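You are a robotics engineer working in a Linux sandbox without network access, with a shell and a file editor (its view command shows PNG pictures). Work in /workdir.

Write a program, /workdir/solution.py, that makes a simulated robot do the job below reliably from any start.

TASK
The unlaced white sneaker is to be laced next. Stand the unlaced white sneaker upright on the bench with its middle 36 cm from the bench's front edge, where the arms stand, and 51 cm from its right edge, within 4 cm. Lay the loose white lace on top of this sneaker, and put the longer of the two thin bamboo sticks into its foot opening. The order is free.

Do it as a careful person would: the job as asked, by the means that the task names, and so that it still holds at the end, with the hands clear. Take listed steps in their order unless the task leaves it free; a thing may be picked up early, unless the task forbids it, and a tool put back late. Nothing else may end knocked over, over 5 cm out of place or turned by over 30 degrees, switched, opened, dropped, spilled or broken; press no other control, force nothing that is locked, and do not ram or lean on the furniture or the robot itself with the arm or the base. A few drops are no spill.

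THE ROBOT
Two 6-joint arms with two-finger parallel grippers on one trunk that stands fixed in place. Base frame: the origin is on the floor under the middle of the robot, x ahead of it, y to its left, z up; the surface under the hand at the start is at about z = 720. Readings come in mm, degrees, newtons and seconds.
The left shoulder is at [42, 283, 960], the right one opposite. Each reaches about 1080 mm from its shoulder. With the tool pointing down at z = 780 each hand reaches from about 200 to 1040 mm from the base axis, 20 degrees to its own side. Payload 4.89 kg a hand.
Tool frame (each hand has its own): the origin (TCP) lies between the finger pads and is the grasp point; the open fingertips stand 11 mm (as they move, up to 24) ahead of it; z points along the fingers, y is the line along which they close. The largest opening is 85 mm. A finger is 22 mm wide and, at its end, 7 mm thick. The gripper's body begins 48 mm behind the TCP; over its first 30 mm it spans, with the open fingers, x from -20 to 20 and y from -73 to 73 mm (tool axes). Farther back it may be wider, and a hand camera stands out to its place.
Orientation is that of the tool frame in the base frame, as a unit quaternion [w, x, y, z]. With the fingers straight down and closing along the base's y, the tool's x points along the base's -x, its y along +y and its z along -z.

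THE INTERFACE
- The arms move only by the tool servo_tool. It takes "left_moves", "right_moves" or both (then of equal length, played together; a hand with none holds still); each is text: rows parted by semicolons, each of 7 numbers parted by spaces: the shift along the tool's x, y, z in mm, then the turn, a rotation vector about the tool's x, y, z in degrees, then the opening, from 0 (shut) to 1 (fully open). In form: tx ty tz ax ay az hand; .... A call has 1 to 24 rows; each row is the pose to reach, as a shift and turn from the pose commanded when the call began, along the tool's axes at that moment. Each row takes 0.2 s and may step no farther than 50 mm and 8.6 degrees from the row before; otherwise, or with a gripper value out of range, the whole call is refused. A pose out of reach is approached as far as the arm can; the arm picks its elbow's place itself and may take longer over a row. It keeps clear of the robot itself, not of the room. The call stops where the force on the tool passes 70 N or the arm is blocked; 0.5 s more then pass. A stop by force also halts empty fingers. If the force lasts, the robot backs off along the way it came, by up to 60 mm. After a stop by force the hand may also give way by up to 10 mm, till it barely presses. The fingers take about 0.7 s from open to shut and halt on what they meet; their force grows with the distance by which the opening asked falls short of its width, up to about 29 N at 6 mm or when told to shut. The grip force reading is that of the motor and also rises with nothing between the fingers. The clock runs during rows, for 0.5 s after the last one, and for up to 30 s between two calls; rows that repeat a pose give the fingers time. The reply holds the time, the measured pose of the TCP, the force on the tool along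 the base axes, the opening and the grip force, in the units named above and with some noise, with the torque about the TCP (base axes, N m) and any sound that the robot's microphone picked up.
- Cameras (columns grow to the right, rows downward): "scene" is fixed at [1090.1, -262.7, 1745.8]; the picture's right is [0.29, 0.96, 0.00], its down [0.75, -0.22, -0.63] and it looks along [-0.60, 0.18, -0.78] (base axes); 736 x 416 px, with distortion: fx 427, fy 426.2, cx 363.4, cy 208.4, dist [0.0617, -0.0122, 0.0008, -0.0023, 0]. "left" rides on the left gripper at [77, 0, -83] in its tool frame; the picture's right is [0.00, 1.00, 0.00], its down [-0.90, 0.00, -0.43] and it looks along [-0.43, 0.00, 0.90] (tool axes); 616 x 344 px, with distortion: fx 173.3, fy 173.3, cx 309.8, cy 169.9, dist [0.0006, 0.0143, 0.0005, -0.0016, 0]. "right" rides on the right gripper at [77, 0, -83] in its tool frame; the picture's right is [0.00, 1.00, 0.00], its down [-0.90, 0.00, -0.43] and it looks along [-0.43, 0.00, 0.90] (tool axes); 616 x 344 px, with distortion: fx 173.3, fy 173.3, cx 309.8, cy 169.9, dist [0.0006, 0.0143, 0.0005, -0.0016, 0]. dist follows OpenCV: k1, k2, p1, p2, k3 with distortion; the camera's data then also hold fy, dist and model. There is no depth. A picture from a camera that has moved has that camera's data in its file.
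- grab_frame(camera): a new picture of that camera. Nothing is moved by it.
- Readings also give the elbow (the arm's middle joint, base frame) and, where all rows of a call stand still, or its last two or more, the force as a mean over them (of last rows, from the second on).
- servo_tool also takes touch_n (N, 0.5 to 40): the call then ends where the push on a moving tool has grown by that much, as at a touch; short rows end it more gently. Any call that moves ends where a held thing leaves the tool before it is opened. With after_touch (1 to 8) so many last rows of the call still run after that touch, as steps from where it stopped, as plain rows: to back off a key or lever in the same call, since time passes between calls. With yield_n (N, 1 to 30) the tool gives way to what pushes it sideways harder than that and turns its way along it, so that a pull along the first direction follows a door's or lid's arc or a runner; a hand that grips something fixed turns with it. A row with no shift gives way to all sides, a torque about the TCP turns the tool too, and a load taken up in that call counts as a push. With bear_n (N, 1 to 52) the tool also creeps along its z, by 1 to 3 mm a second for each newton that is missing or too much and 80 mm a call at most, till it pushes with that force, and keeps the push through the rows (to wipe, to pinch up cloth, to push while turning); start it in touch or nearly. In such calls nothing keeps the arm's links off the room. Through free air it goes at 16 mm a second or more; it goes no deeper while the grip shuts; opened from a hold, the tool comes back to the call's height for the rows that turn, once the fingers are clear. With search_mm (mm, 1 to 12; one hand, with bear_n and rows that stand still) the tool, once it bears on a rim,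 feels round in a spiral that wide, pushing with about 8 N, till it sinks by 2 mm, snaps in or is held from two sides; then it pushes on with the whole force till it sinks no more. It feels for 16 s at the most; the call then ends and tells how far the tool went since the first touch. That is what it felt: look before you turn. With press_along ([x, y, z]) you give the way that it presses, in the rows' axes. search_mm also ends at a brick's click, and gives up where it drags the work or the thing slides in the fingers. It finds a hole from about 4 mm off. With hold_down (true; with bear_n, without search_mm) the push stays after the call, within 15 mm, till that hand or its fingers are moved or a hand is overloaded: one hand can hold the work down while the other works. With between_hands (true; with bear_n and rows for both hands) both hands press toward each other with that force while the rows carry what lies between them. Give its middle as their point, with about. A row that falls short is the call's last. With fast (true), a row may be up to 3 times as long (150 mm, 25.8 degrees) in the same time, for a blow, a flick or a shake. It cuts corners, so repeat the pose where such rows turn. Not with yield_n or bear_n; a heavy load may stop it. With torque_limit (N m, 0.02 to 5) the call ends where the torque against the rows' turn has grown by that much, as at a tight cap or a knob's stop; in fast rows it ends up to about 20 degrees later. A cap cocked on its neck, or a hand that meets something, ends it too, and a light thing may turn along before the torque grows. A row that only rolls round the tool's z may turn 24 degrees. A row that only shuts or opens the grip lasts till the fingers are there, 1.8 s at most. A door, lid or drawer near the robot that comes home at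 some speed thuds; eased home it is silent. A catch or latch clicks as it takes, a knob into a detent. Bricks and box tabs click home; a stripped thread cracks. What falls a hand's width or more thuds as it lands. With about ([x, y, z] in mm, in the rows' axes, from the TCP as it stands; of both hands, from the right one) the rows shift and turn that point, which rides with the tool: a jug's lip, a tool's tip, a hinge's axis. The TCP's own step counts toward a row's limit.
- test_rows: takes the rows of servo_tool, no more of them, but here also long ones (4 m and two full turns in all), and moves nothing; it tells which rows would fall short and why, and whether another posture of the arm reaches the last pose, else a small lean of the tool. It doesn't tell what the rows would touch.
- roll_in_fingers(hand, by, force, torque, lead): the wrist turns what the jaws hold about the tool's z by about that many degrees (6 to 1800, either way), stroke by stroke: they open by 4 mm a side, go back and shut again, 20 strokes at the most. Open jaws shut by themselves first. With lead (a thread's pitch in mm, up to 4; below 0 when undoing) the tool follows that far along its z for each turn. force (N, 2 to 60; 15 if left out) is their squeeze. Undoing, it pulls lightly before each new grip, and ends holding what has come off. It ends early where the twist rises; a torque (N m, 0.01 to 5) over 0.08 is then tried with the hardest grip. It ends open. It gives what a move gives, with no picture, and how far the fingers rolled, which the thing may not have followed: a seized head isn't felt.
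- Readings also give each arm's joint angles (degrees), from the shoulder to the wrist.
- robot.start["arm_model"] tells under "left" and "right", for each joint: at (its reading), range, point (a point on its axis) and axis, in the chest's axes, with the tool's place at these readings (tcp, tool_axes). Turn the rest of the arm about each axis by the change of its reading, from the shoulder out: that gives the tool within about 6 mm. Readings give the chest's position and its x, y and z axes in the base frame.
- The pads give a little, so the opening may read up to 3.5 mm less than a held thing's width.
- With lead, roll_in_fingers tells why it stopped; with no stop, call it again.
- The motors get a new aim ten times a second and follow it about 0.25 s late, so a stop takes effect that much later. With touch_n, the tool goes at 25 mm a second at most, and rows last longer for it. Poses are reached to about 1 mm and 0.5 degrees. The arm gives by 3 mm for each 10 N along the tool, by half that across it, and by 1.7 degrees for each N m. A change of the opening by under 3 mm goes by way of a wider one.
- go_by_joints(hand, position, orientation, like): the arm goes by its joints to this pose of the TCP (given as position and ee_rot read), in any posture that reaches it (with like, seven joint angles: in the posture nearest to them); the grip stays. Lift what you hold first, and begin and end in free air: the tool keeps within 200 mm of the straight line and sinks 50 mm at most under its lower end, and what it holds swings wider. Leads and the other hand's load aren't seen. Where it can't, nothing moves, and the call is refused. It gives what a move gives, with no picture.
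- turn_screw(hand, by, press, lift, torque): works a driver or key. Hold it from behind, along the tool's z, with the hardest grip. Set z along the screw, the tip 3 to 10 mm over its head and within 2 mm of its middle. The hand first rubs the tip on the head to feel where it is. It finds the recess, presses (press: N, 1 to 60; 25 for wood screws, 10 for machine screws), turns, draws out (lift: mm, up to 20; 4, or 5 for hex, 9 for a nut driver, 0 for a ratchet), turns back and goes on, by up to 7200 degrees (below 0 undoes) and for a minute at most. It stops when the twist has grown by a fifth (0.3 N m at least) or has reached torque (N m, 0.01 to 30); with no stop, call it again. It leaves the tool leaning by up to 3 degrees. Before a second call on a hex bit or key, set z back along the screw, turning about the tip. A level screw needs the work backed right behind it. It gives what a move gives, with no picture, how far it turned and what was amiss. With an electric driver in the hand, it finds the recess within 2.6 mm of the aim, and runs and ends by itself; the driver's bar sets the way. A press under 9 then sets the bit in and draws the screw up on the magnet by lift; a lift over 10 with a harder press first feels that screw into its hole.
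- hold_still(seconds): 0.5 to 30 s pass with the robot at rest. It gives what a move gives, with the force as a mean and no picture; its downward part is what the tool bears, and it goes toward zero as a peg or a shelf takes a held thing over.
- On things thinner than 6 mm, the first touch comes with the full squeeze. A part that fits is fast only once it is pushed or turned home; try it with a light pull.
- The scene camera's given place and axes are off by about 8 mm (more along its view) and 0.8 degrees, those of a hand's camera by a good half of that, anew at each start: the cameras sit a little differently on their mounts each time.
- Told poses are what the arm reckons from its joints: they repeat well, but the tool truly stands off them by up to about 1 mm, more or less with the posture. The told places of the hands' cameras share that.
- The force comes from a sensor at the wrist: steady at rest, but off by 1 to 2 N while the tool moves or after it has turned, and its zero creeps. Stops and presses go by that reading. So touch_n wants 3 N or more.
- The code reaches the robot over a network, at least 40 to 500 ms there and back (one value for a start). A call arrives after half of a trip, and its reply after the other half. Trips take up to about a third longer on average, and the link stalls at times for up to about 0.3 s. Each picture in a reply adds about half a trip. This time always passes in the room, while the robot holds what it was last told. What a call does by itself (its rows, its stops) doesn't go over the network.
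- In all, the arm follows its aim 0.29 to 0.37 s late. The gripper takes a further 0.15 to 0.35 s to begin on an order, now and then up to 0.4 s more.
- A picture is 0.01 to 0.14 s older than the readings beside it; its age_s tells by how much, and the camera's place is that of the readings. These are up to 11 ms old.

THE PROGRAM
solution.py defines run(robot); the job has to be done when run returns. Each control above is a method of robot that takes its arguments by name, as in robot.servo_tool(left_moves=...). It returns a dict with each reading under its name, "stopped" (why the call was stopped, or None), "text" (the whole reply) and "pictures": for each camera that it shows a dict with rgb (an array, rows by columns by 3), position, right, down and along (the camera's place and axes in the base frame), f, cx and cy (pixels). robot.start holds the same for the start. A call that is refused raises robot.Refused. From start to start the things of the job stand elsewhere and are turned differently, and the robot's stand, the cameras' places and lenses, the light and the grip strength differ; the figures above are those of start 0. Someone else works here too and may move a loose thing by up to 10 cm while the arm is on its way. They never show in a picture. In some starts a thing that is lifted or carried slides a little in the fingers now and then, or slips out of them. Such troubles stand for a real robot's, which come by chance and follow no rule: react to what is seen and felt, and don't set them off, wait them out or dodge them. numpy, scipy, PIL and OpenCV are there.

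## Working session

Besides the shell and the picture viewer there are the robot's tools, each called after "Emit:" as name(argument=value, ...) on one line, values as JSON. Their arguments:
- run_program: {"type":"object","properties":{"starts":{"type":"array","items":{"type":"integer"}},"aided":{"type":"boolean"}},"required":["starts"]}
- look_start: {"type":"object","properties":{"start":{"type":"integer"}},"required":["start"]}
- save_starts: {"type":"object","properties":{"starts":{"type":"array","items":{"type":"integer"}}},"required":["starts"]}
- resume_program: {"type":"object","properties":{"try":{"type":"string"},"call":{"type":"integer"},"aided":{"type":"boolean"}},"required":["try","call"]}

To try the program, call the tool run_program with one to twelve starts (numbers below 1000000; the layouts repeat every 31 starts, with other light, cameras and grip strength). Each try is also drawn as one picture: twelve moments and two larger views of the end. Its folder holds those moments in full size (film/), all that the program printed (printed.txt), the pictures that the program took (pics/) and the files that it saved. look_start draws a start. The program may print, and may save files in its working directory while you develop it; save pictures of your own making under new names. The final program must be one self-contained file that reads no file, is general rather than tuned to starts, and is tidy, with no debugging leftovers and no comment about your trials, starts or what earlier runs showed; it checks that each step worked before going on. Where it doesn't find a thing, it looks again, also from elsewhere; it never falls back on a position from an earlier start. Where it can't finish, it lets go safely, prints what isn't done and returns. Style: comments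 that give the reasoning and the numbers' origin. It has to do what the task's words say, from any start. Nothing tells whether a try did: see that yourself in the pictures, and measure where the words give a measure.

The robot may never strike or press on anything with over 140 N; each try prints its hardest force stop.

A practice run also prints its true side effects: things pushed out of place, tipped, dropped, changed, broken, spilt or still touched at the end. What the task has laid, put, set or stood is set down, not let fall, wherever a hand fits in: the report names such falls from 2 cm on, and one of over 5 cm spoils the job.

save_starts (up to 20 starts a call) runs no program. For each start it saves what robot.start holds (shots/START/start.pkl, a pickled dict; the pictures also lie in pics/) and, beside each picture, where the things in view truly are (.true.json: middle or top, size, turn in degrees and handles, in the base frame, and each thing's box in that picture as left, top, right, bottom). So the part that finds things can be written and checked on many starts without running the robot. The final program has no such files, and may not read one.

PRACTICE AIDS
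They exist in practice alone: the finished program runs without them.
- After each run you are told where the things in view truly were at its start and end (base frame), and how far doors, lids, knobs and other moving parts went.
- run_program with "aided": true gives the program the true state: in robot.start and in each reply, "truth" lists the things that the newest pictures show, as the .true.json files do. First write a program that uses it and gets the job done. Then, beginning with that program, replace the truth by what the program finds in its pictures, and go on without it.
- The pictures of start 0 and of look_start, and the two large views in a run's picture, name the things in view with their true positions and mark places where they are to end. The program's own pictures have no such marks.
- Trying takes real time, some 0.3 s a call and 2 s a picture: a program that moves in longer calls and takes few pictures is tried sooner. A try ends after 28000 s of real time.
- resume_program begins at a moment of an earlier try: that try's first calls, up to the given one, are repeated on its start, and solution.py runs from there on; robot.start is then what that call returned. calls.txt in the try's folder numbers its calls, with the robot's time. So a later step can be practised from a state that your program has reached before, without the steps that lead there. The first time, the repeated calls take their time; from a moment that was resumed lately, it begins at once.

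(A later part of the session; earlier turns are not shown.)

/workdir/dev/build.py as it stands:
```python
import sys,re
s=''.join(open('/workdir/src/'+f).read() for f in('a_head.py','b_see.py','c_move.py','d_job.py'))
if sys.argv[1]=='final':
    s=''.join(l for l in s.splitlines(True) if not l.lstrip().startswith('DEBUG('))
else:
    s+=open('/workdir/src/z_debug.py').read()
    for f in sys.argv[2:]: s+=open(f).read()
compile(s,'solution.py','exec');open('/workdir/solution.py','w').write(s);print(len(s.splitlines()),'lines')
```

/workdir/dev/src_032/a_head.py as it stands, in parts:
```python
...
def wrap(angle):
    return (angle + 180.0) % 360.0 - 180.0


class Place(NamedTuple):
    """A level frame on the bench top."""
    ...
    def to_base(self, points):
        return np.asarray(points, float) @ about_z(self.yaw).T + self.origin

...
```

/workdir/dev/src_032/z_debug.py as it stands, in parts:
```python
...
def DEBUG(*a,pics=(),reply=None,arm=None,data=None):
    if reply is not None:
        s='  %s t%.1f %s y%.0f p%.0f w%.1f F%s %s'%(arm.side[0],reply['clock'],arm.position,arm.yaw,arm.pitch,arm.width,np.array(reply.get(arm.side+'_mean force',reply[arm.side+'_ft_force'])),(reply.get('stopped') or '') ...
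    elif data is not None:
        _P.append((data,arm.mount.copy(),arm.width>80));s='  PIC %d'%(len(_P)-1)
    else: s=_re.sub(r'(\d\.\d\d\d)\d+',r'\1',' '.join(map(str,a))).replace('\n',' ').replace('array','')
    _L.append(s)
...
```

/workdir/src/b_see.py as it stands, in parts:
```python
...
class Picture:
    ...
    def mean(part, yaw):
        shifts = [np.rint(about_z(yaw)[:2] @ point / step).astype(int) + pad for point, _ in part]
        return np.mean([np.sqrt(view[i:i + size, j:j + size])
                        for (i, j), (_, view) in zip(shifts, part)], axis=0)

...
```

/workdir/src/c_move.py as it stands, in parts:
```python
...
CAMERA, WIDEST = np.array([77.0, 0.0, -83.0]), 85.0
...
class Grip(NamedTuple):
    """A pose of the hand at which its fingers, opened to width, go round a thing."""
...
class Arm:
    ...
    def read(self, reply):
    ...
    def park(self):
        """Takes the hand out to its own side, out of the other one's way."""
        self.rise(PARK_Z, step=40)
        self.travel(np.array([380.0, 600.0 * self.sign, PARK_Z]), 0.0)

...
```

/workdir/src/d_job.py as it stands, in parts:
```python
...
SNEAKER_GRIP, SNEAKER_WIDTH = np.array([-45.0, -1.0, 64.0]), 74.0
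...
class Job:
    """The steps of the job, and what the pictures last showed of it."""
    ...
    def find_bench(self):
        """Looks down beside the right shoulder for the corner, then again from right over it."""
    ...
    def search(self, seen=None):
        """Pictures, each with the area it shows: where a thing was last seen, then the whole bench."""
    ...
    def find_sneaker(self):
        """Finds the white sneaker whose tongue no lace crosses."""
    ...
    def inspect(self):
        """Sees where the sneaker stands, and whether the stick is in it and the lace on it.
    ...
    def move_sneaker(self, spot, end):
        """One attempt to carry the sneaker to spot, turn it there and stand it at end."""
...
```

Emit:
run_program(starts=[57])

```text
start 57: the program ran to its end; ended at 225 s after 111 calls; force stops 0; side effects: none; picture: runs/035_start57/film.png
truly, at the start (base frame, mm): unlaced white sneaker middle [273.0, 140.0, 773.0], turned -87.0 degrees; workbench top [535.0, -20.0, 720.0], turned -90.0 degrees; white lace middle [351.0, -257.0, 727.0]; bamboo lacing stick middle [570.0, 125.0, 722.0], turned 65.0 degrees; striped lace middle [679.0, 297.0, 750.0]; white sneaker middle [691.0, 245.0, 773.0], turned -54.0 degrees; shoe cleaner spray trigger middle [509.0, -531.0, 900.0], turned to -0.0 degrees (shut 0.0, open 20.0); brown dusting brush middle [705.0, -385.0, 737.0], turned -2.0 degrees; cream polishing rag middle [722.0, -133.0, 726.0], its own corners [[643.0, -107.0, 723.0], [645.0, -108.0, 729.0], [794.0, -97.0, 729.0], [792.0, -94.0, 723.0]], 55% lying open; sponge middle [550.0, -450.0, 736.0]; black canvas shoe middle [757.0, -32.0, 764.0], turned 169.0 degrees; blue palm brush middle [849.0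, 232.0, 735.0], turned -65.0 degrees; beige skate shoe middle [950.0, 425.0, 867.0], turned 19.0 degrees; pale buffing brush middle [645.0, -510.0, 737.0], turned -95.0 degrees; shoe cleaner spray middle [520.0, -560.0, 832.0], turned -70.0 degrees
truly, at the end (base frame, mm): unlaced white sneaker middle [530.0, -123.0, 773.0], turned 90.0 degrees; workbench top [535.0, -20.0, 720.0], turned -90.0 degrees; white lace middle [531.0, -97.0, 802.0]; bamboo lacing stick middle [530.0, -197.0, 792.0], turned 91.0 degrees; cream polishing rag middle [722.0, -133.0, 726.0], its own corners [[643.0, -107.0, 723.0], [645.0, -108.0, 729.0], [794.0, -97.0, 729.0], [792.0, -94.0, 723.0]], 55% lying open; black canvas shoe middle [757.0, -32.0, 764.0], turned 169.0 degrees; shoe cleaner spray trigger middle [509.0, -531.0, 900.0], turned to -0.0 degrees (shut 0.0, open 20.0)
truly, parts that move: shoe cleaner spray trigger turns from 0 (shut) to 20 (open) degrees: -0 at the start, -0 to -0 on the way, -0 at the end
Moving the sneaker.
Putting the stick in.
Laying the lace.
Done: the sneaker stands at its place, with the stick in it and the lace on top.
rounds 4
```

```bash
cd /workdir && grep -v '^cand\|^loops\|^IN' runs/035_start57/log.txt | sed -n 28,85p | cut -c1-170
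```

```text
SPOT [377.  -16.9 720. ] 169.779
  l t39.0 [265.9 187.7 914.4] y-86 p-0 w85.1 F[ 0.7  2.1 -0.5] 
  PIC 6
TRACK Place(x=273.308, y=138.686, yaw=-86.044)
  l t41.8 [269.3 183.8 858.6] y-86 p-0 w85.1 F[0.6 1.4 0. ] 
  l t45.9 [269.1 184.  784.2] y-86 p-0 w85.1 F[ 0.   0.5 -0.7] 
  l t48.0 [269.  184.3 784.3] y-86 p0 w73.9 F[-0.1  0.7  2.1] 
  l t50.2 [269.  183.1 822.2] y-86 p0 w73.9 F[-0.2 -0.1 -4.1] 
  l t53.3 [373.1  27.8 822.6] y-86 p0 w73.9 F[ 0.2  0.1 -4.4] 
  l t58.4 [366.8 -60.7 822. ] y74 p0 w73.9 F[-0.3 -2.4 -3.8] 
  l t59.9 [378.9 -61.2 822. ] y90 p-0 w73.9 F[-0.7 -2.7 -3.4] 
  l t63.2 [ 533.5 -166.7  821.8] y90 p-0 w73.9 F[-0.8 -2.6 -3.7] 
  l t66.9 [ 533.8 -166.7  784.7] y91 p-0 w73.9 F[-0.6  0.5  1.3] 
  l t69.0 [ 533.7 -166.8  782.6] y90 p-0 w85.1 F[0.1 0.3 1.4] 
  l t71.8 [ 533.6 -166.4 1080. ] y90 p0 w85.1 F[ 0.3  0.  -0.7] 
  l t76.8 [ 379.2  599.7 1080.9] y0 p-0 w85.1 F[ 0.7  1.4 -0.1] 
  r t80.3 [ 441.3 -181.8 1081.4] y0 p-0 w85.1 F[0.4 0.2 0.4] 
  r t82.7 [ 526.1 -135.8  993.4] y35 p-17 w85.1 F[2.8 0.5 1.8] 
  PIC 7
  r t86.5 [ 643.9 -209.9  940.9] y-35 p27 w85.1 F[-1.5 -1.2  0.5] 
  PIC 8
MEASURE [Place(x=532.971, y=-127.726, yaw=90.874), Place(x=528.238, y=-126.258, yaw=90.836)]
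mount [ 531.6 -123.8   90.9    2.9    0.     0.5   -0.2    0.2    0.1] 0.427
  r t88.7 [ 642.1 -211.4  940.3] y-35 p27 w85.1 F[-1.4 -1.6  0.1] 
  PIC 9
  r t92.6 [ 525.7 -138.1  992.4] y35 p-17 w85.1 F[2.5 0.3 1.8] 
  PIC 10
MEASURE [Place(x=531.787, y=-123.448, yaw=90.785), Place(x=531.488, y=-123.832, yaw=90.852)]
ON [0.020, 0.016]
STATE Place(x=531.488, y=-123.832, yaw=90.852) ["the stick isn't in the foot opening", "the lace isn't on the sneaker"]
  r t95.8 [ 405.7  -11.2 1135.4] y-0 p-0 w85.1 F[-0.3 -0.6  0.3] 
  PIC 11
line [[535.4  46.3 722. ]  [605.6 200.5 722. ]] 0.060 0.206
  r t99.5 [617.  123.7 985.3] y-0 p-0 w85.1 F[ 0.6 -0.3  0.1] 
  PIC 12
line [[535.   46.8 722. ]  [605.7 202.5 722. ]] 0.043 0.177
GRIP -0.413 39.285 [547.6  74.5 744. ] 65.575 0.0
  r t103.4 [547.4  75.2 910.2] y66 p-0 w85.1 F[6.2 1.6 1.9] 
  r t104.9 [547.9  74.6 864. ] y66 p-0 w85.1 F[5.6 1.5 2.3] 
  PIC 13
line [[533.7  45.3 722. ]  [606.8 204.8 722. ]] 0.075 0.250
GRIP -0.416 39.587 [547.3  75.1 744. ] 65.359 0.0
  r t107.8 [547.8  74.5 863.8] y65 p0 w21.1 F[5.8 1.6 2. ] 
  r t113.4 [547.3  75.1 752.1] y65 p0 w21.1 F[ 0.  -0.1  0.2] 
  r t115.8 [547.6  75.3 744.4] y65 p0 w21.1 F[0.  0.2 0.4] stopped in row 8 (right hand): the force on the tool changed by as much as was asked; the commanded pose now l
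  r t117.2 [547.5  75.3 744.4] y65 p0 w21.1 F[-0.1 -0.1  1. ] stopped in row 3 (right hand): the force on the tool changed by as much as was asked; the commanded pose now
  r t119.3 [547.4  75.4 744.5] y65 p0 w3.5 F[0.1 0.  0.5] 
  r t122.8 [546.8  75.1 909.5] y65 p0 w3.5 F[-0.2  0.  -0.1] 
  r t125.8 [411.  -63.9 927.2] y91 p-0 w3.5 F[1.3 0.5 0.6] 
  PIC 14
TRACK Place(x=530.157, y=-124.461, yaw=90.122)
  r t129.9 [ 411.4 -313.   949.5] y91 p40 w3.5 F[ 1.8  2.  -3.6] 
  r t132.2 [ 531.6 -312.5  948.3] y91 p40 w3.5 F[ 2.8  2.  -3.3] 
  r t138.0 [ 531.8 -227.8  862.3] y91 p40 w3.5 F[0.2 0.1 0.3] 
  r t139.6 [ 530.3 -219.6  853.7] y91 p40 w3.5 F[-0.4  0.1  0.1] 
  PIC 15
HEEL [0.454, 0.517]
  r t142.1 [ 530.3 -219.6  853.8] y91 p40 w26.0 F[-0.2  0.1  0.1] 
```

View /workdir/runs/035_start57/film.png

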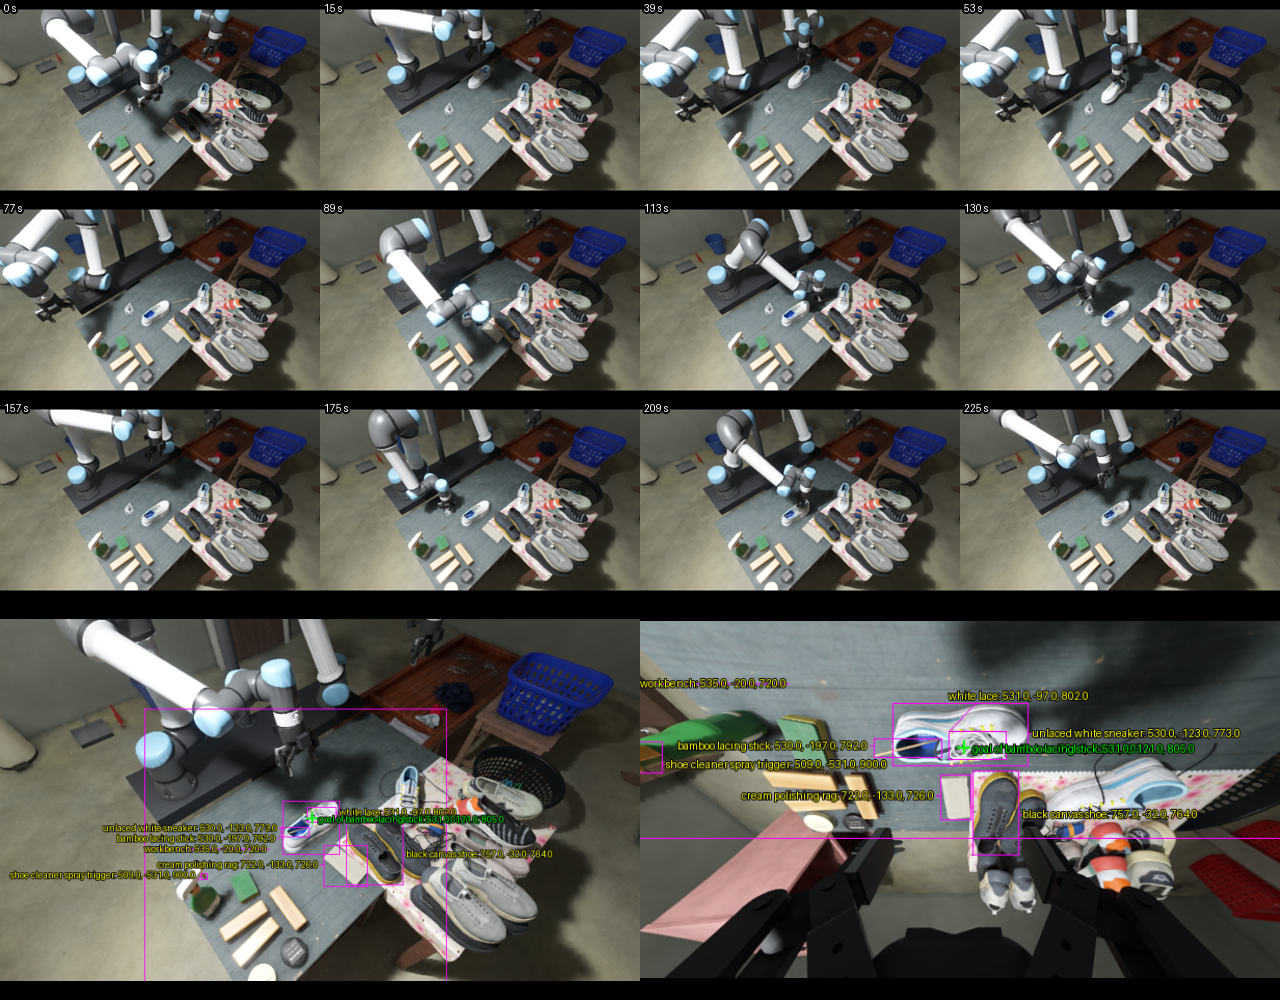

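```bash
cd /workdir && sed -n 18,32p runs/032_start57/calls.txt | cut -c1-120
```

```text
18 38.7 s grab_frame
19 40.9 s servo_tool
20 43.7 s servo_tool
21 45.0 s servo_tool
22 46.9 s servo_tool
23 49.8 s servo_tool
24 50.0 s grab_frame
25 53.7 s servo_tool
26 53.9 s grab_frame
27 57.3 s servo_tool
28 57.5 s grab_frame
29 61.7 s servo_tool
30 62.0 s grab_frame
31 63.8 s servo_tool
32 64.0 s grab_frame
```

Emit:
resume_program(try="032_start57", call=27)

```text
start 57: the program ran to its end; ended at 283 s after 114 calls; force stops 0; side effects: none; picture: runs/036_start57/film.png
truly, at the start (base frame, mm): unlaced white sneaker middle [273.0, 140.0, 773.0], turned -87.0 degrees; workbench top [535.0, -20.0, 720.0], turned -90.0 degrees; white lace middle [351.0, -257.0, 727.0]; bamboo lacing stick middle [570.0, 125.0, 722.0], turned 65.0 degrees; striped lace middle [679.0, 297.0, 750.0]; white sneaker middle [691.0, 245.0, 773.0], turned -54.0 degrees; shoe cleaner spray trigger middle [509.0, -531.0, 900.0], turned to -0.0 degrees (shut 0.0, open 20.0); brown dusting brush middle [705.0, -385.0, 737.0], turned -2.0 degrees; cream polishing rag middle [722.0, -133.0, 726.0], its own corners [[643.0, -107.0, 723.0], [645.0, -108.0, 729.0], [794.0, -97.0, 729.0], [792.0, -94.0, 723.0]], 55% lying open; sponge middle [550.0, -450.0, 736.0]; black canvas shoe middle [757.0, -32.0, 764.0], turned 169.0 degrees; blue palm brush middle [849.0, 232.0, 735.0], turned -65.0 degrees; beige skate shoe middle [950.0, 425.0, 867.0], turned 19.0 degrees; pale buffing brush middle [645.0, -510.0, 737.0], turned -95.0 degrees; shoe cleaner spray middle [520.0, -560.0, 832.0], turned -70.0 degrees
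truly, at the end (base frame, mm): unlaced white sneaker middle [529.0, -124.0, 773.0], turned 89.0 degrees; white lace middle [533.0, -101.0, 803.0]; bamboo lacing stick middle [528.0, -197.0, 792.0], turned 89.0 degrees; cream polishing rag middle [722.0, -133.0, 726.0], its own corners [[643.0, -107.0, 723.0], [645.0, -108.0, 729.0], [794.0, -97.0, 729.0], [792.0, -94.0, 723.0]], 55% lying open; black canvas shoe middle [757.0, -32.0, 764.0], turned 169.0 degrees; shoe cleaner spray trigger middle [509.0, -531.0, 900.0], turned to -0.0 degrees (shut 0.0, open 20.0)
truly, parts that move: shoe cleaner spray trigger turns from 0 (shut) to 20 (open) degrees: -0 at the start, -0 to -0 on the way, -0 at the end
Moving the sneaker.
Putting the stick in.
Laying the lace.
Done: the sneaker stands at its place, with the stick in it and the lace on top.
rounds 4
```

```bash
cd /workdir && grep -v '^IN' runs/036_start57/log.txt | sed -n '/^SPOT/,/^STATE/p' | head -50 | cut -c1-170
```

```text
SPOT [361.6  41.4 720. ] 171.143
  l t95.6 [242.2 205.2 908. ] y-87 p15 w85.1 F[ 0.2 -0.5  0.1] 
  PIC 6
cand Place(x=245.585, y=191.784, yaw=-86.726) 0.805
loops 10
TRACK Place(x=246.384, y=192.387, yaw=-87.228)
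  l t98.9 [243.8 218.1 856.5] y-87 p15 w85.1 F[ 0.2 -0.7  0.4] 
  l t103.0 [243.1 237.6 784.5] y-87 p15 w85.1 F[0.1 0.  0.2] 
  l t105.5 [242.8 237.6 784.6] y-87 p15 w73.7 F[-0.2 -0.   1.3] 
  l t107.7 [243.  237.2 821.9] y-87 p15 w73.7 F[ 0.3  0.  -3.9] 
  l t110.8 [357.7  86.  822.4] y-87 p15 w73.7 F[ 0.2  0.2 -2.9] 
  l t116.0 [350.7  -3.  821.9] y75 p15 w73.7 F[ 0.4 -2.4 -1.7] 
  l t117.5 [363.4  -3.3 822.4] y90 p15 w73.7 F[-0.2 -3.1 -2.1] 
  l t121.0 [ 532.1 -169.1  820.9] y90 p15 w73.7 F[ 0.1 -3.  -2.1] 
  l t124.7 [ 532.5 -169.1  785.1] y90 p15 w73.7 F[-1.   1.1  1.9] 
  l t126.8 [ 532.6 -169.4  783.1] y90 p15 w85.1 F[-0.4  0.2  1.1] 
  l t129.5 [ 532.4 -169.  1080.4] y90 p15 w85.1 F[ 0.  -0.1 -0.7] 
  l t134.6 [ 381.   599.8 1079.5] y-0 p-0 w85.1 F[-0.2  1.4 -1.3] 
  r t138.2 [ 439.1 -183.7 1078.2] y0 p0 w85.1 F[0.5 0.3 0.1] 
  r t140.5 [ 525.2 -138.1  993. ] y35 p-17 w85.1 F[3.  0.8 1.8] 
  PIC 7
  r t144.3 [ 642.4 -211.5  941.2] y-35 p27 w85.1 F[-1.2 -1.3  0.6] 
  PIC 8
cand Place(x=530.574, y=-129.721, yaw=89.898) 0.749
loops 10
cand Place(x=527.579, y=-126.716, yaw=89.898) 0.773
loops 10
MEASURE [Place(x=531.822, y=-128.939, yaw=90.013), Place(x=527.590, y=-127.300, yaw=89.981)]
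mount [ 530.8 -125.2   90.     2.7    0.4    0.2   -0.2    0.2    0. ] 0.394
cand Place(x=530.591, y=-124.301, yaw=89.981) 0.768
loops 10
  r t146.5 [ 641.5 -213.1  941. ] y-35 p27 w85.1 F[-1.1 -1.5  0.3] 
  PIC 9
  r t150.4 [ 525.2 -138.9  992.7] y35 p-17 w85.1 F[2.7 0.4 1.7] 
  PIC 10
cand Place(x=530.733, y=-125.160, yaw=89.954) 0.763
loops 10
cand Place(x=530.733, y=-125.160, yaw=89.954) 0.780
loops 10
MEASURE [Place(x=530.558, y=-124.925, yaw=89.839), Place(x=531.086, y=-125.203, yaw=90.105)]
cand Place(x=531.086, y=-125.203, yaw=90.105) 0.780
loops 10
ON [0.022, 0.017]
STATE Place(x=531.086, y=-125.203, yaw=90.105) ["the stick isn't in the foot opening", "the lace isn't on the sneaker"]
```

View /workdir/runs/036_start57/film.png

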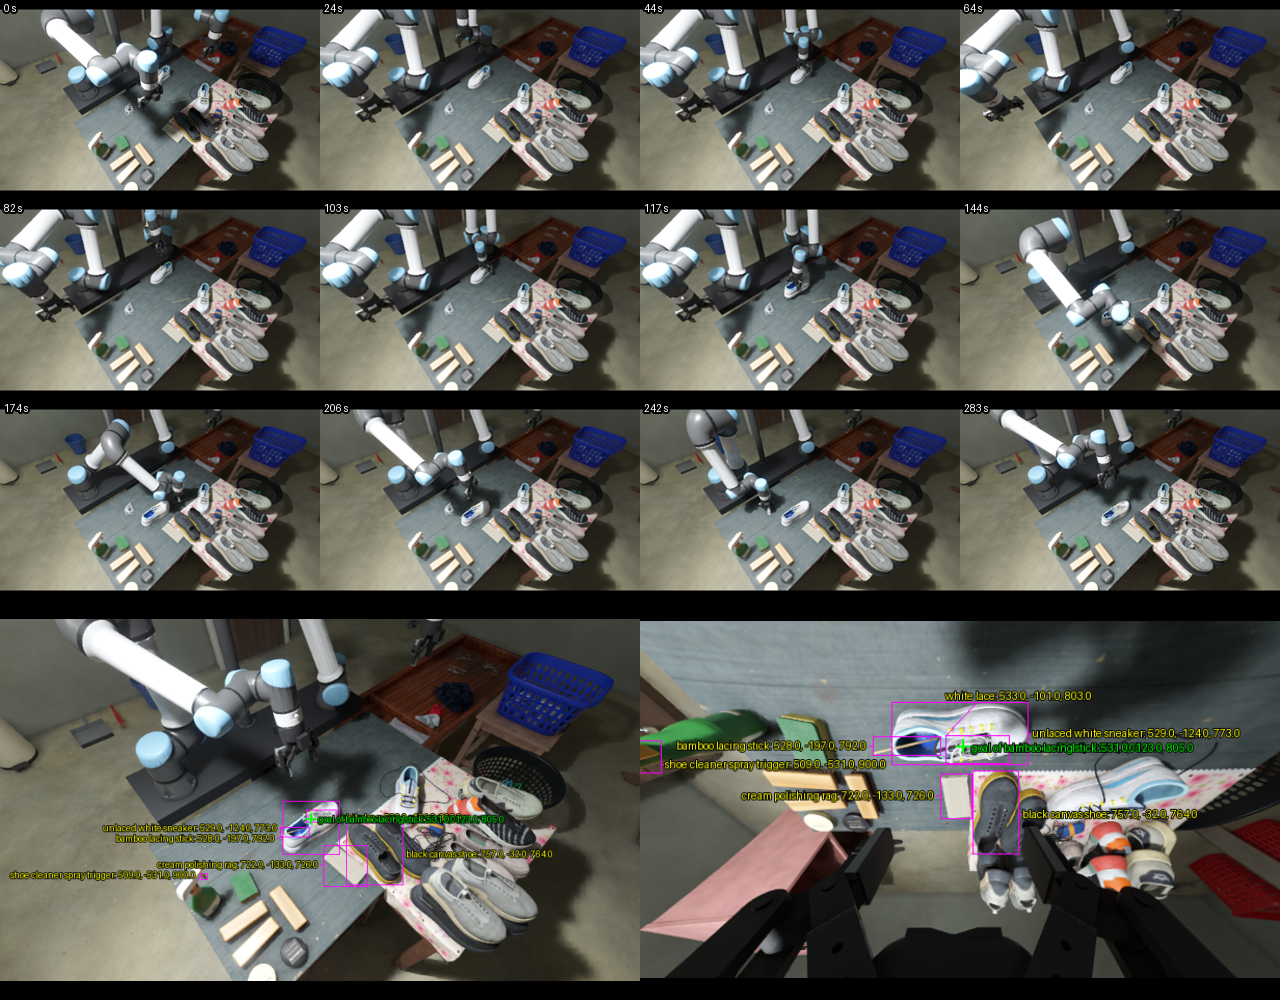

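```bash
cd /workdir && cat > dev/x_lean.py <<'E'
def _run(robot):
    job=Job(robot);job.idle.park();job.find_bench();job.find_sneaker()
    print('at',job.sneaker)
    ends=[Place(430,-20,70),Place(420,30,100)]
    for n,(off,pitch) in enumerate([(0,30),(0,-15),(0,-30),(-180,30),(-180,-30),(-180,15),(-180,-15)]):
        Job.sneaker_grip=lambda self,spot:Grip(self.sneaker.to_base(SNEAKER_GRIP),wrap(self.sneaker.yaw+off),pitch,WIDEST)
        DEBUG('LEAN',off,pitch)
        job.move_sneaker(np.array([380.,20,720]),ends[n%2]);job.inspect()
        print(off,pitch,np.round(np.subtract(job.sneaker,ends[n%2]),1))
E
python3 dev/build.py dev dev/x_lean.py
python3 - <<'E'
import glob,re,numpy as np
L={}
for f in sorted(glob.glob('/workdir/runs/0[0-3][0-9]_start*/log.txt')):
    r,n=re.search(r'(\d+)_start(\d+)',f).groups()
    if r not in('011','017','025','026','027','028','029','032'):continue
    t=open(f).read()
    m=re.search(r'STATE Place\(x=([-\d.]+), y=([-\d.]+), yaw=([-\d.]+)',t);g=re.search(r'GOAL Place\(x=([-\d.]+), y=([-\d.]+)',t)
    if m and g:L[int(n)%31]=[float(v) for v in m.groups()+g.groups()]
print(len(L))
rng=np.random.default_rng(0)
S=np.array([(-138,10),(-120,34),(-28,42),(45,53),(100,42),(138,12)]);S=np.vstack([S,S*[1,-1]])
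tot=np.zeros(4)
for k,(x,y,a,gx,gy) in sorted(L.items()):
    N=4000;d=rng.uniform(50,100,N);t=rng.uniform(0,2*np.pi,N);P=np.c_[x+d*np.cos(t),y+d*np.sin(t)]
    c,s=np.cos(np.radians(a)),np.sin(np.radians(a))
    ok=P[:,0]+(S@[c,-s]).min()>gx-360
    G=(P-45*np.array([c,s]))[ok];r=np.hypot(G[:,0]-60,420-abs(G[:,1]))
    v=np.array([(r<285).mean(),(r<225).mean(),(G[:,0]<222).mean(),1-ok.mean()]);tot+=v
    print(k,round(x),round(y),round(a),'edge',round(gx-360),v.round(2))
print(tot/len(L))
E
```

```text
1229 lines
31
0 317 55 -43 edge 181 [0.   0.   0.   0.38]
1 288 251 47 edge 117 [0.37 0.12 0.23 0.15]
2 329 19 -43 edge 168 [0.   0.   0.   0.26]
3 327 31 92 edge 137 [0. 0. 0. 0.]
4 458 26 94 edge 232 [0. 0. 0. 0.]
5 334 15 -87 edge 125 [0. 0. 0. 0.]
6 428 23 91 edge 123 [0. 0. 0. 0.]
7 358 151 94 edge 172 [0. 0. 0. 0.]
8 391 49 141 edge 223 [0.   0.   0.   0.23]
9 347 171 138 edge 161 [0.   0.   0.   0.09]
10 320 107 -89 edge 270 [0.   0.   0.   0.52]
11 320 110 88 edge 121 [0.   0.   0.01 0.  ]
12 409 217 -134 edge 221 [0.   0.   0.   0.04]
13 242 33 88 edge 172 [0.   0.   0.   0.41]
14 339 30 -139 edge 175 [0.   0.   0.   0.23]
15 300 77 46 edge 186 [0.   0.   0.   0.47]
16 380 159 132 edge 167 [0. 0. 0. 0.]
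17 337 36 179 edge 179 [0.   0.   0.   0.42]
18 386 169 -90 edge 167 [0. 0. 0. 0.]
19 312 166 -165 edge 124 [0.   0.   0.   0.23]
20 392 68 90 edge 220 [0. 0. 0. 0.]
21 338 138 -86 edge 120 [0.06 0.   0.   0.  ]
22 259 64 91 edge 171 [0.   0.   0.   0.34]
23 313 273 88 edge 240 [0.1  0.   0.   0.39]
24 373 145 47 edge 229 [0.   0.   0.   0.34]
25 378 93 -46 edge 172 [0. 0. 0. 0.]
26 272 141 -86 edge 172 [0.24 0.01 0.04 0.24]
27 402 46 131 edge 224 [0.   0.   0.   0.06]
28 336 217 2 edge 123 [0.3  0.02 0.03 0.08]
29 338 33 2 edge 224 [0.  0.  0.  0.6]
30 292 29 52 edge 175 [0.   0.   0.   0.43]
[0.03468811 0.00484755 0.01018881 0.19182258]
```

Emit:
resume_program(try="032_start57", call=27)

```text
start 57: the program ran to its end; ended at 375 s after 141 calls; force stops 0; side effects: none; picture: runs/037_start57/film.png
truly, at the start (base frame, mm): unlaced white sneaker middle [273.0, 140.0, 773.0], turned -87.0 degrees; workbench top [535.0, -20.0, 720.0], turned -90.0 degrees; white lace middle [351.0, -257.0, 727.0]; bamboo lacing stick middle [570.0, 125.0, 722.0], turned 65.0 degrees; striped lace middle [679.0, 297.0, 750.0]; white sneaker middle [691.0, 245.0, 773.0], turned -54.0 degrees; shoe cleaner spray trigger middle [509.0, -531.0, 900.0], turned to -0.0 degrees (shut 0.0, open 20.0); brown dusting brush middle [705.0, -385.0, 737.0], turned -2.0 degrees; cream polishing rag middle [722.0, -133.0, 726.0], its own corners [[643.0, -107.0, 723.0], [645.0, -108.0, 729.0], [794.0, -97.0, 729.0], [792.0, -94.0, 723.0]], 55% lying open; sponge middle [550.0, -450.0, 736.0]; black canvas shoe middle [757.0, -32.0, 764.0], turned 169.0 degrees; blue palm brush middle [849.0, 232.0, 735.0], turned -65.0 degrees; beige skate shoe middle [950.0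, 425.0, 867.0], turned 19.0 degrees; pale buffing brush middle [645.0, -510.0, 737.0], turned -95.0 degrees; shoe cleaner spray middle [520.0, -560.0, 832.0], turned -70.0 degrees
truly, at the end (base frame, mm): unlaced white sneaker middle [428.0, -18.0, 773.0], turned 70.0 degrees; workbench top [535.0, -20.0, 720.0], turned -90.0 degrees; white lace middle [351.0, -257.0, 727.0]; bamboo lacing stick middle [570.0, 125.0, 722.0], turned 65.0 degrees; cream polishing rag middle [722.0, -133.0, 726.0], its own corners [[643.0, -107.0, 723.0], [645.0, -108.0, 729.0], [794.0, -97.0, 729.0], [792.0, -94.0, 723.0]], 55% lying open; black canvas shoe middle [757.0, -32.0, 764.0], turned 169.0 degrees
truly, parts that move: shoe cleaner spray trigger turns from 0 (shut) to 20 (open) degrees: -0 at the start, -0 to -0 on the way, -0 at the end
at Place(x=245.98719844501778, y=193.95731367789088, yaw=-87.72220306743279)
Moving the sneaker.
0 30 [0.2 0.6 0.3]
Moving the sneaker.
0 -15 [-0.1  1.1 -0.4]
Moving the sneaker.
0 -30 [-0.5  3.6  1.1]
Moving the sneaker.
-180 30 [-0.2 -0.7  0.2]
Moving the sneaker.
-180 -30 [ 7.1 22.1  0.9]
Moving the sneaker.
-180 15 [-1.7  0.5  0.3]
Moving the sneaker.
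-180 -15 [-0.9  0.9  0.8]
rounds 0
```

```bash
cd /workdir && sed -n '/^LEAN -180 -30/,/^MEASURE/p;/^LEAN 0 -30/,/^MEASURE/p;/^LEAN 0 30/,/^MEASURE/p' runs/037_start57/log.txt | cut -c1-170; grep -A4 '^LEAN' runs/037_start57/log.txt | grep 'LEAN\|loops\|cand'
```

```text
LEAN 0 30
  l t92.1 [246.2 173.7 895.9] y-88 p30 w85.1 F[-0.3 -1.   0.7] 
  PIC 5
cand Place(x=246.106, y=190.959, yaw=-87.722) 0.806
loops 10
TRACK Place(x=246.473, y=192.715, yaw=-87.357)
  l t94.5 [245.2 200.6 849.3] y-88 p30 w85.1 F[ 0.  -1.1  0.2] 
  l t98.8 [242.7 237.9 784.1] y-88 p30 w85.1 F[ 0.   0.1 -0.1] 
  l t100.9 [242.9 238.4 784.6] y-88 p30 w75.9 F[-0.7  0.3  2.5] 
  l t103.0 [243.3 237.7 821.5] y-87 p31 w75.9 F[ 0.1  0.5 -3.7] 
  l t106.4 [377.1  64.8 822.7] y-87 p30 w75.7 F[-0.2  0.4 -3.5] 
  l t111.5 [366.1 -23.4 822.7] y70 p30 w75.7 F[ 0.5 -2.5 -1.1] 
  l t113.4 [414.8 -62.3 821.6] y70 p30 w75.7 F[ 0.3 -2.2 -1.5] 
  l t117.1 [416.  -61.9 784.9] y70 p30 w75.7 F[2.1 1.5 2.8] 
  l t119.6 [415.2 -62.4 782.4] y70 p30 w85.1 F[0.3 0.1 0.4] 
  l t122.3 [ 415.6  -63.6 1079.8] y70 p30 w85.1 F[ 0.  -0.2 -0.5] 
  l t127.0 [ 381.1  599.9 1082.2] y-0 p-0 w85.1 F[ 0.1  2.5 -1.6] 
  r t131.1 [ 336.5  -79.1 1079.6] y0 p-0 w85.1 F[0.3 0.1 0.3] 
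  r t133.4 [420.6 -33.5 992.8] y35 p-17 w85.1 F[3.  0.7 1.7] 
  PIC 6
  r t137.3 [ 536.6 -106.9  940.4] y-35 p27 w85.1 F[-1.2 -1.5  0.5] 
  PIC 7
cand Place(x=431.050, y=-23.184, yaw=69.854) 0.768
loops 10
cand Place(x=425.417, y=-21.118, yaw=69.854) 0.802
loops 10
MEASURE [Place(x=431.253, y=-23.815, yaw=70.239), Place(x=426.553, y=-21.903, yaw=70.134)]
LEAN 0 -30
  r t183.9 [439.4 -77.1 896.5] y100 p-30 w85.1 F[-0.3 -0.4  1.4] 
  PIC 13
cand Place(x=419.402, y=34.067, yaw=99.577) 0.825
loops 6
TRACK Place(x=420.660, y=27.521, yaw=106.394)
  r t185.7 [439.2 -76.9 910. ] y100 p-30 w85.1 F[ 0.1 -0.5  0.7] 
  r t187.2 [452.8 -78.  895.8] y107 p-30 w85.1 F[ 0.2 -0.7  1.4] 
  PIC 14
cand Place(x=418.966, y=33.277, yaw=102.394) 0.783
loops 5
TRACK Place(x=419.867, y=28.044, yaw=99.089)
  r t189.0 [452.6 -77.9 910.1] y107 p-30 w85.1 F[ 0.2 -0.4  1.3] 
  r t190.5 [438.6 -80.3 897.3] y99 p-30 w85.1 F[ 0.1 -0.7  1.4] 
  PIC 15
cand Place(x=418.920, y=33.969, yaw=99.089) 0.831
loops 6
TRACK Place(x=420.416, y=27.048, yaw=98.261)
  r t192.9 [433.2 -54.8 848.7] y98 p-30 w85.1 F[-0.1 -0.5  1.2] 
  r t197.0 [428.1 -17.  784. ] y98 p-30 w85.1 F[ 0.1  0.3 -0.2] 
  r t199.8 [427.8 -17.2 785.1] y98 p-30 w72.8 F[ 1.4 -1.3  2.5] 
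  r t201.9 [427.7 -16.8 820.8] y98 p-30 w72.8 F[ 0.2  0.1 -3.3] 
  r t203.6 [388.6 -24.6 822. ] y98 p-30 w72.8 F[ 0.3  0.3 -2.9] 
  r t205.5 [366.  -22.2 822.1] y70 p-30 w72.8 F[-1.7 -0.6 -4.1] 
  r t207.4 [415.4 -63.2 822.7] y70 p-30 w72.8 F[-2.4 -0.2 -4.3] 
  r t211.3 [415.1 -63.1 785. ] y70 p-30 w72.8 F[-1.7  0.5  2.9] 
  r t213.4 [415.1 -63.2 782.9] y70 p-30 w85.1 F[-0.1 -0.2  0.1] 
  r t215.8 [415.5 -62.8 909.8] y70 p-30 w85.1 F[-0.3 -0.3 -0.3] 
  r t218.1 [420.7 -33.7 992.5] y35 p-17 w85.1 F[-2.1 -0.9 -2.8] 
  PIC 16
  r t221.9 [ 538.4 -107.8  941.1] y-35 p27 w85.1 F[-6.2 -2.  -3.8] 
  PIC 17
cand Place(x=428.146, y=-16.616, yaw=70.097) 0.744
loops 10
cand Place(x=428.146, y=-16.616, yaw=70.097) 0.800
loops 10
MEASURE [Place(x=429.586, y=-15.847, yaw=71.277), Place(x=429.505, y=-16.376, yaw=71.110)]
LEAN -180 -30
  r t262.8 [417.1  49.1 897.1] y-80 p-29 w85.1 F[-3.   0.2 -4.8] 
  PIC 21
cand Place(x=424.074, y=5.697, yaw=100.234) 0.643
loops 8
TRACK Place(x=424.127, y=5.225, yaw=99.614)
  r t264.6 [417.1  48.9 909.4] y-80 p-29 w85.1 F[-2.7 -0.1 -5.2] 
  r t266.1 [421.7  25.3 896.6] y-81 p-30 w85.1 F[-2.8  0.3 -5.4] 
  PIC 22
cand Place(x=424.127, y=5.225, yaw=99.614) 0.646
loops 8
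TRACK Place(x=423.807, y=6.355, yaw=99.196)
  r t268.4 [425.6  -0.8 849.1] y-81 p-30 w85.1 F[-2.8  0.3 -5.1] 
  r t272.8 [432.6 -37.2 785. ] y-81 p-30 w85.1 F[-0.1  0.7  0.8] stopped in row 17 (right hand): the force on the tool changed by as much as was asked; the commanded pose
  r t274.1 [432.5 -37.2 784.9] y-81 p-30 w85.1 F[1.8 1.5 2.4] 
  r t276.9 [431.8 -37.2 785. ] y-81 p-30 w73.7 F[-1.5  1.5  3.2] 
  r t279.0 [432.3 -39.  820.1] y-81 p-30 w73.7 F[ 0.5  0.  -3.7] 
  r t280.7 [387.8 -23.1 822.2] y-81 p-30 w73.7 F[ 0.7 -0.7 -3.7] 
  r t282.6 [365.4 -23.3 822.5] y-110 p-30 w73.7 F[-1.  -0.5 -4.1] 
  r t284.5 [415.8 -62.3 822.4] y-110 p-30 w73.7 F[-1.3 -0.5 -4.6] 
  r t288.4 [415.5 -62.1 785.1] y-110 p-30 w73.7 F[-0.2 -2.   5.1] 
  r t290.6 [415.7 -61.7 784.4] y-110 p-29 w85.1 F[-0.4 -0.8  5. ] 
  r t292.9 [415.5 -61.5 907.9] y-110 p-30 w85.1 F[-0.1  0.2 -0.5] 
  r t296.6 [ 538.4 -106.7  940.6] y-35 p27 w85.1 F[7.3 1.7 6.2] 
  PIC 23
  r t300.4 [421.4 -33.4 992.6] y35 p-17 w85.1 F[11.5  3.6  7.5] 
  PIC 24
cand Place(x=438.639, y=2.826, yaw=70.174) 0.792
loops 10
cand Place(x=438.639, y=2.826, yaw=70.174) 0.772
loops 10
MEASURE [Place(x=437.192, y=2.047, yaw=70.941), Place(x=437.119, y=2.134, yaw=70.940)]
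LEAN 0 30
cand Place(x=246.106, y=190.959, yaw=-87.722) 0.806
loops 10
LEAN 0 -15
cand Place(x=430.183, y=-19.376, yaw=70.278) 0.811
loops 6
LEAN 0 -30
cand Place(x=419.402, y=34.067, yaw=99.577) 0.825
loops 6
LEAN -180 30
cand Place(x=429.505, y=-16.376, yaw=71.110) 0.811
loops 10
LEAN -180 -30
cand Place(x=424.074, y=5.697, yaw=100.234) 0.643
loops 8
LEAN -180 15
cand Place(x=437.119, y=2.134, yaw=70.940) 0.818
loops 10
LEAN -180 -15
cand Place(x=418.339, y=30.495, yaw=100.266) 0.673
loops 10
```

```bash
cd /workdir && python3 dev/build.py dev
```

```text
1220 lines
```

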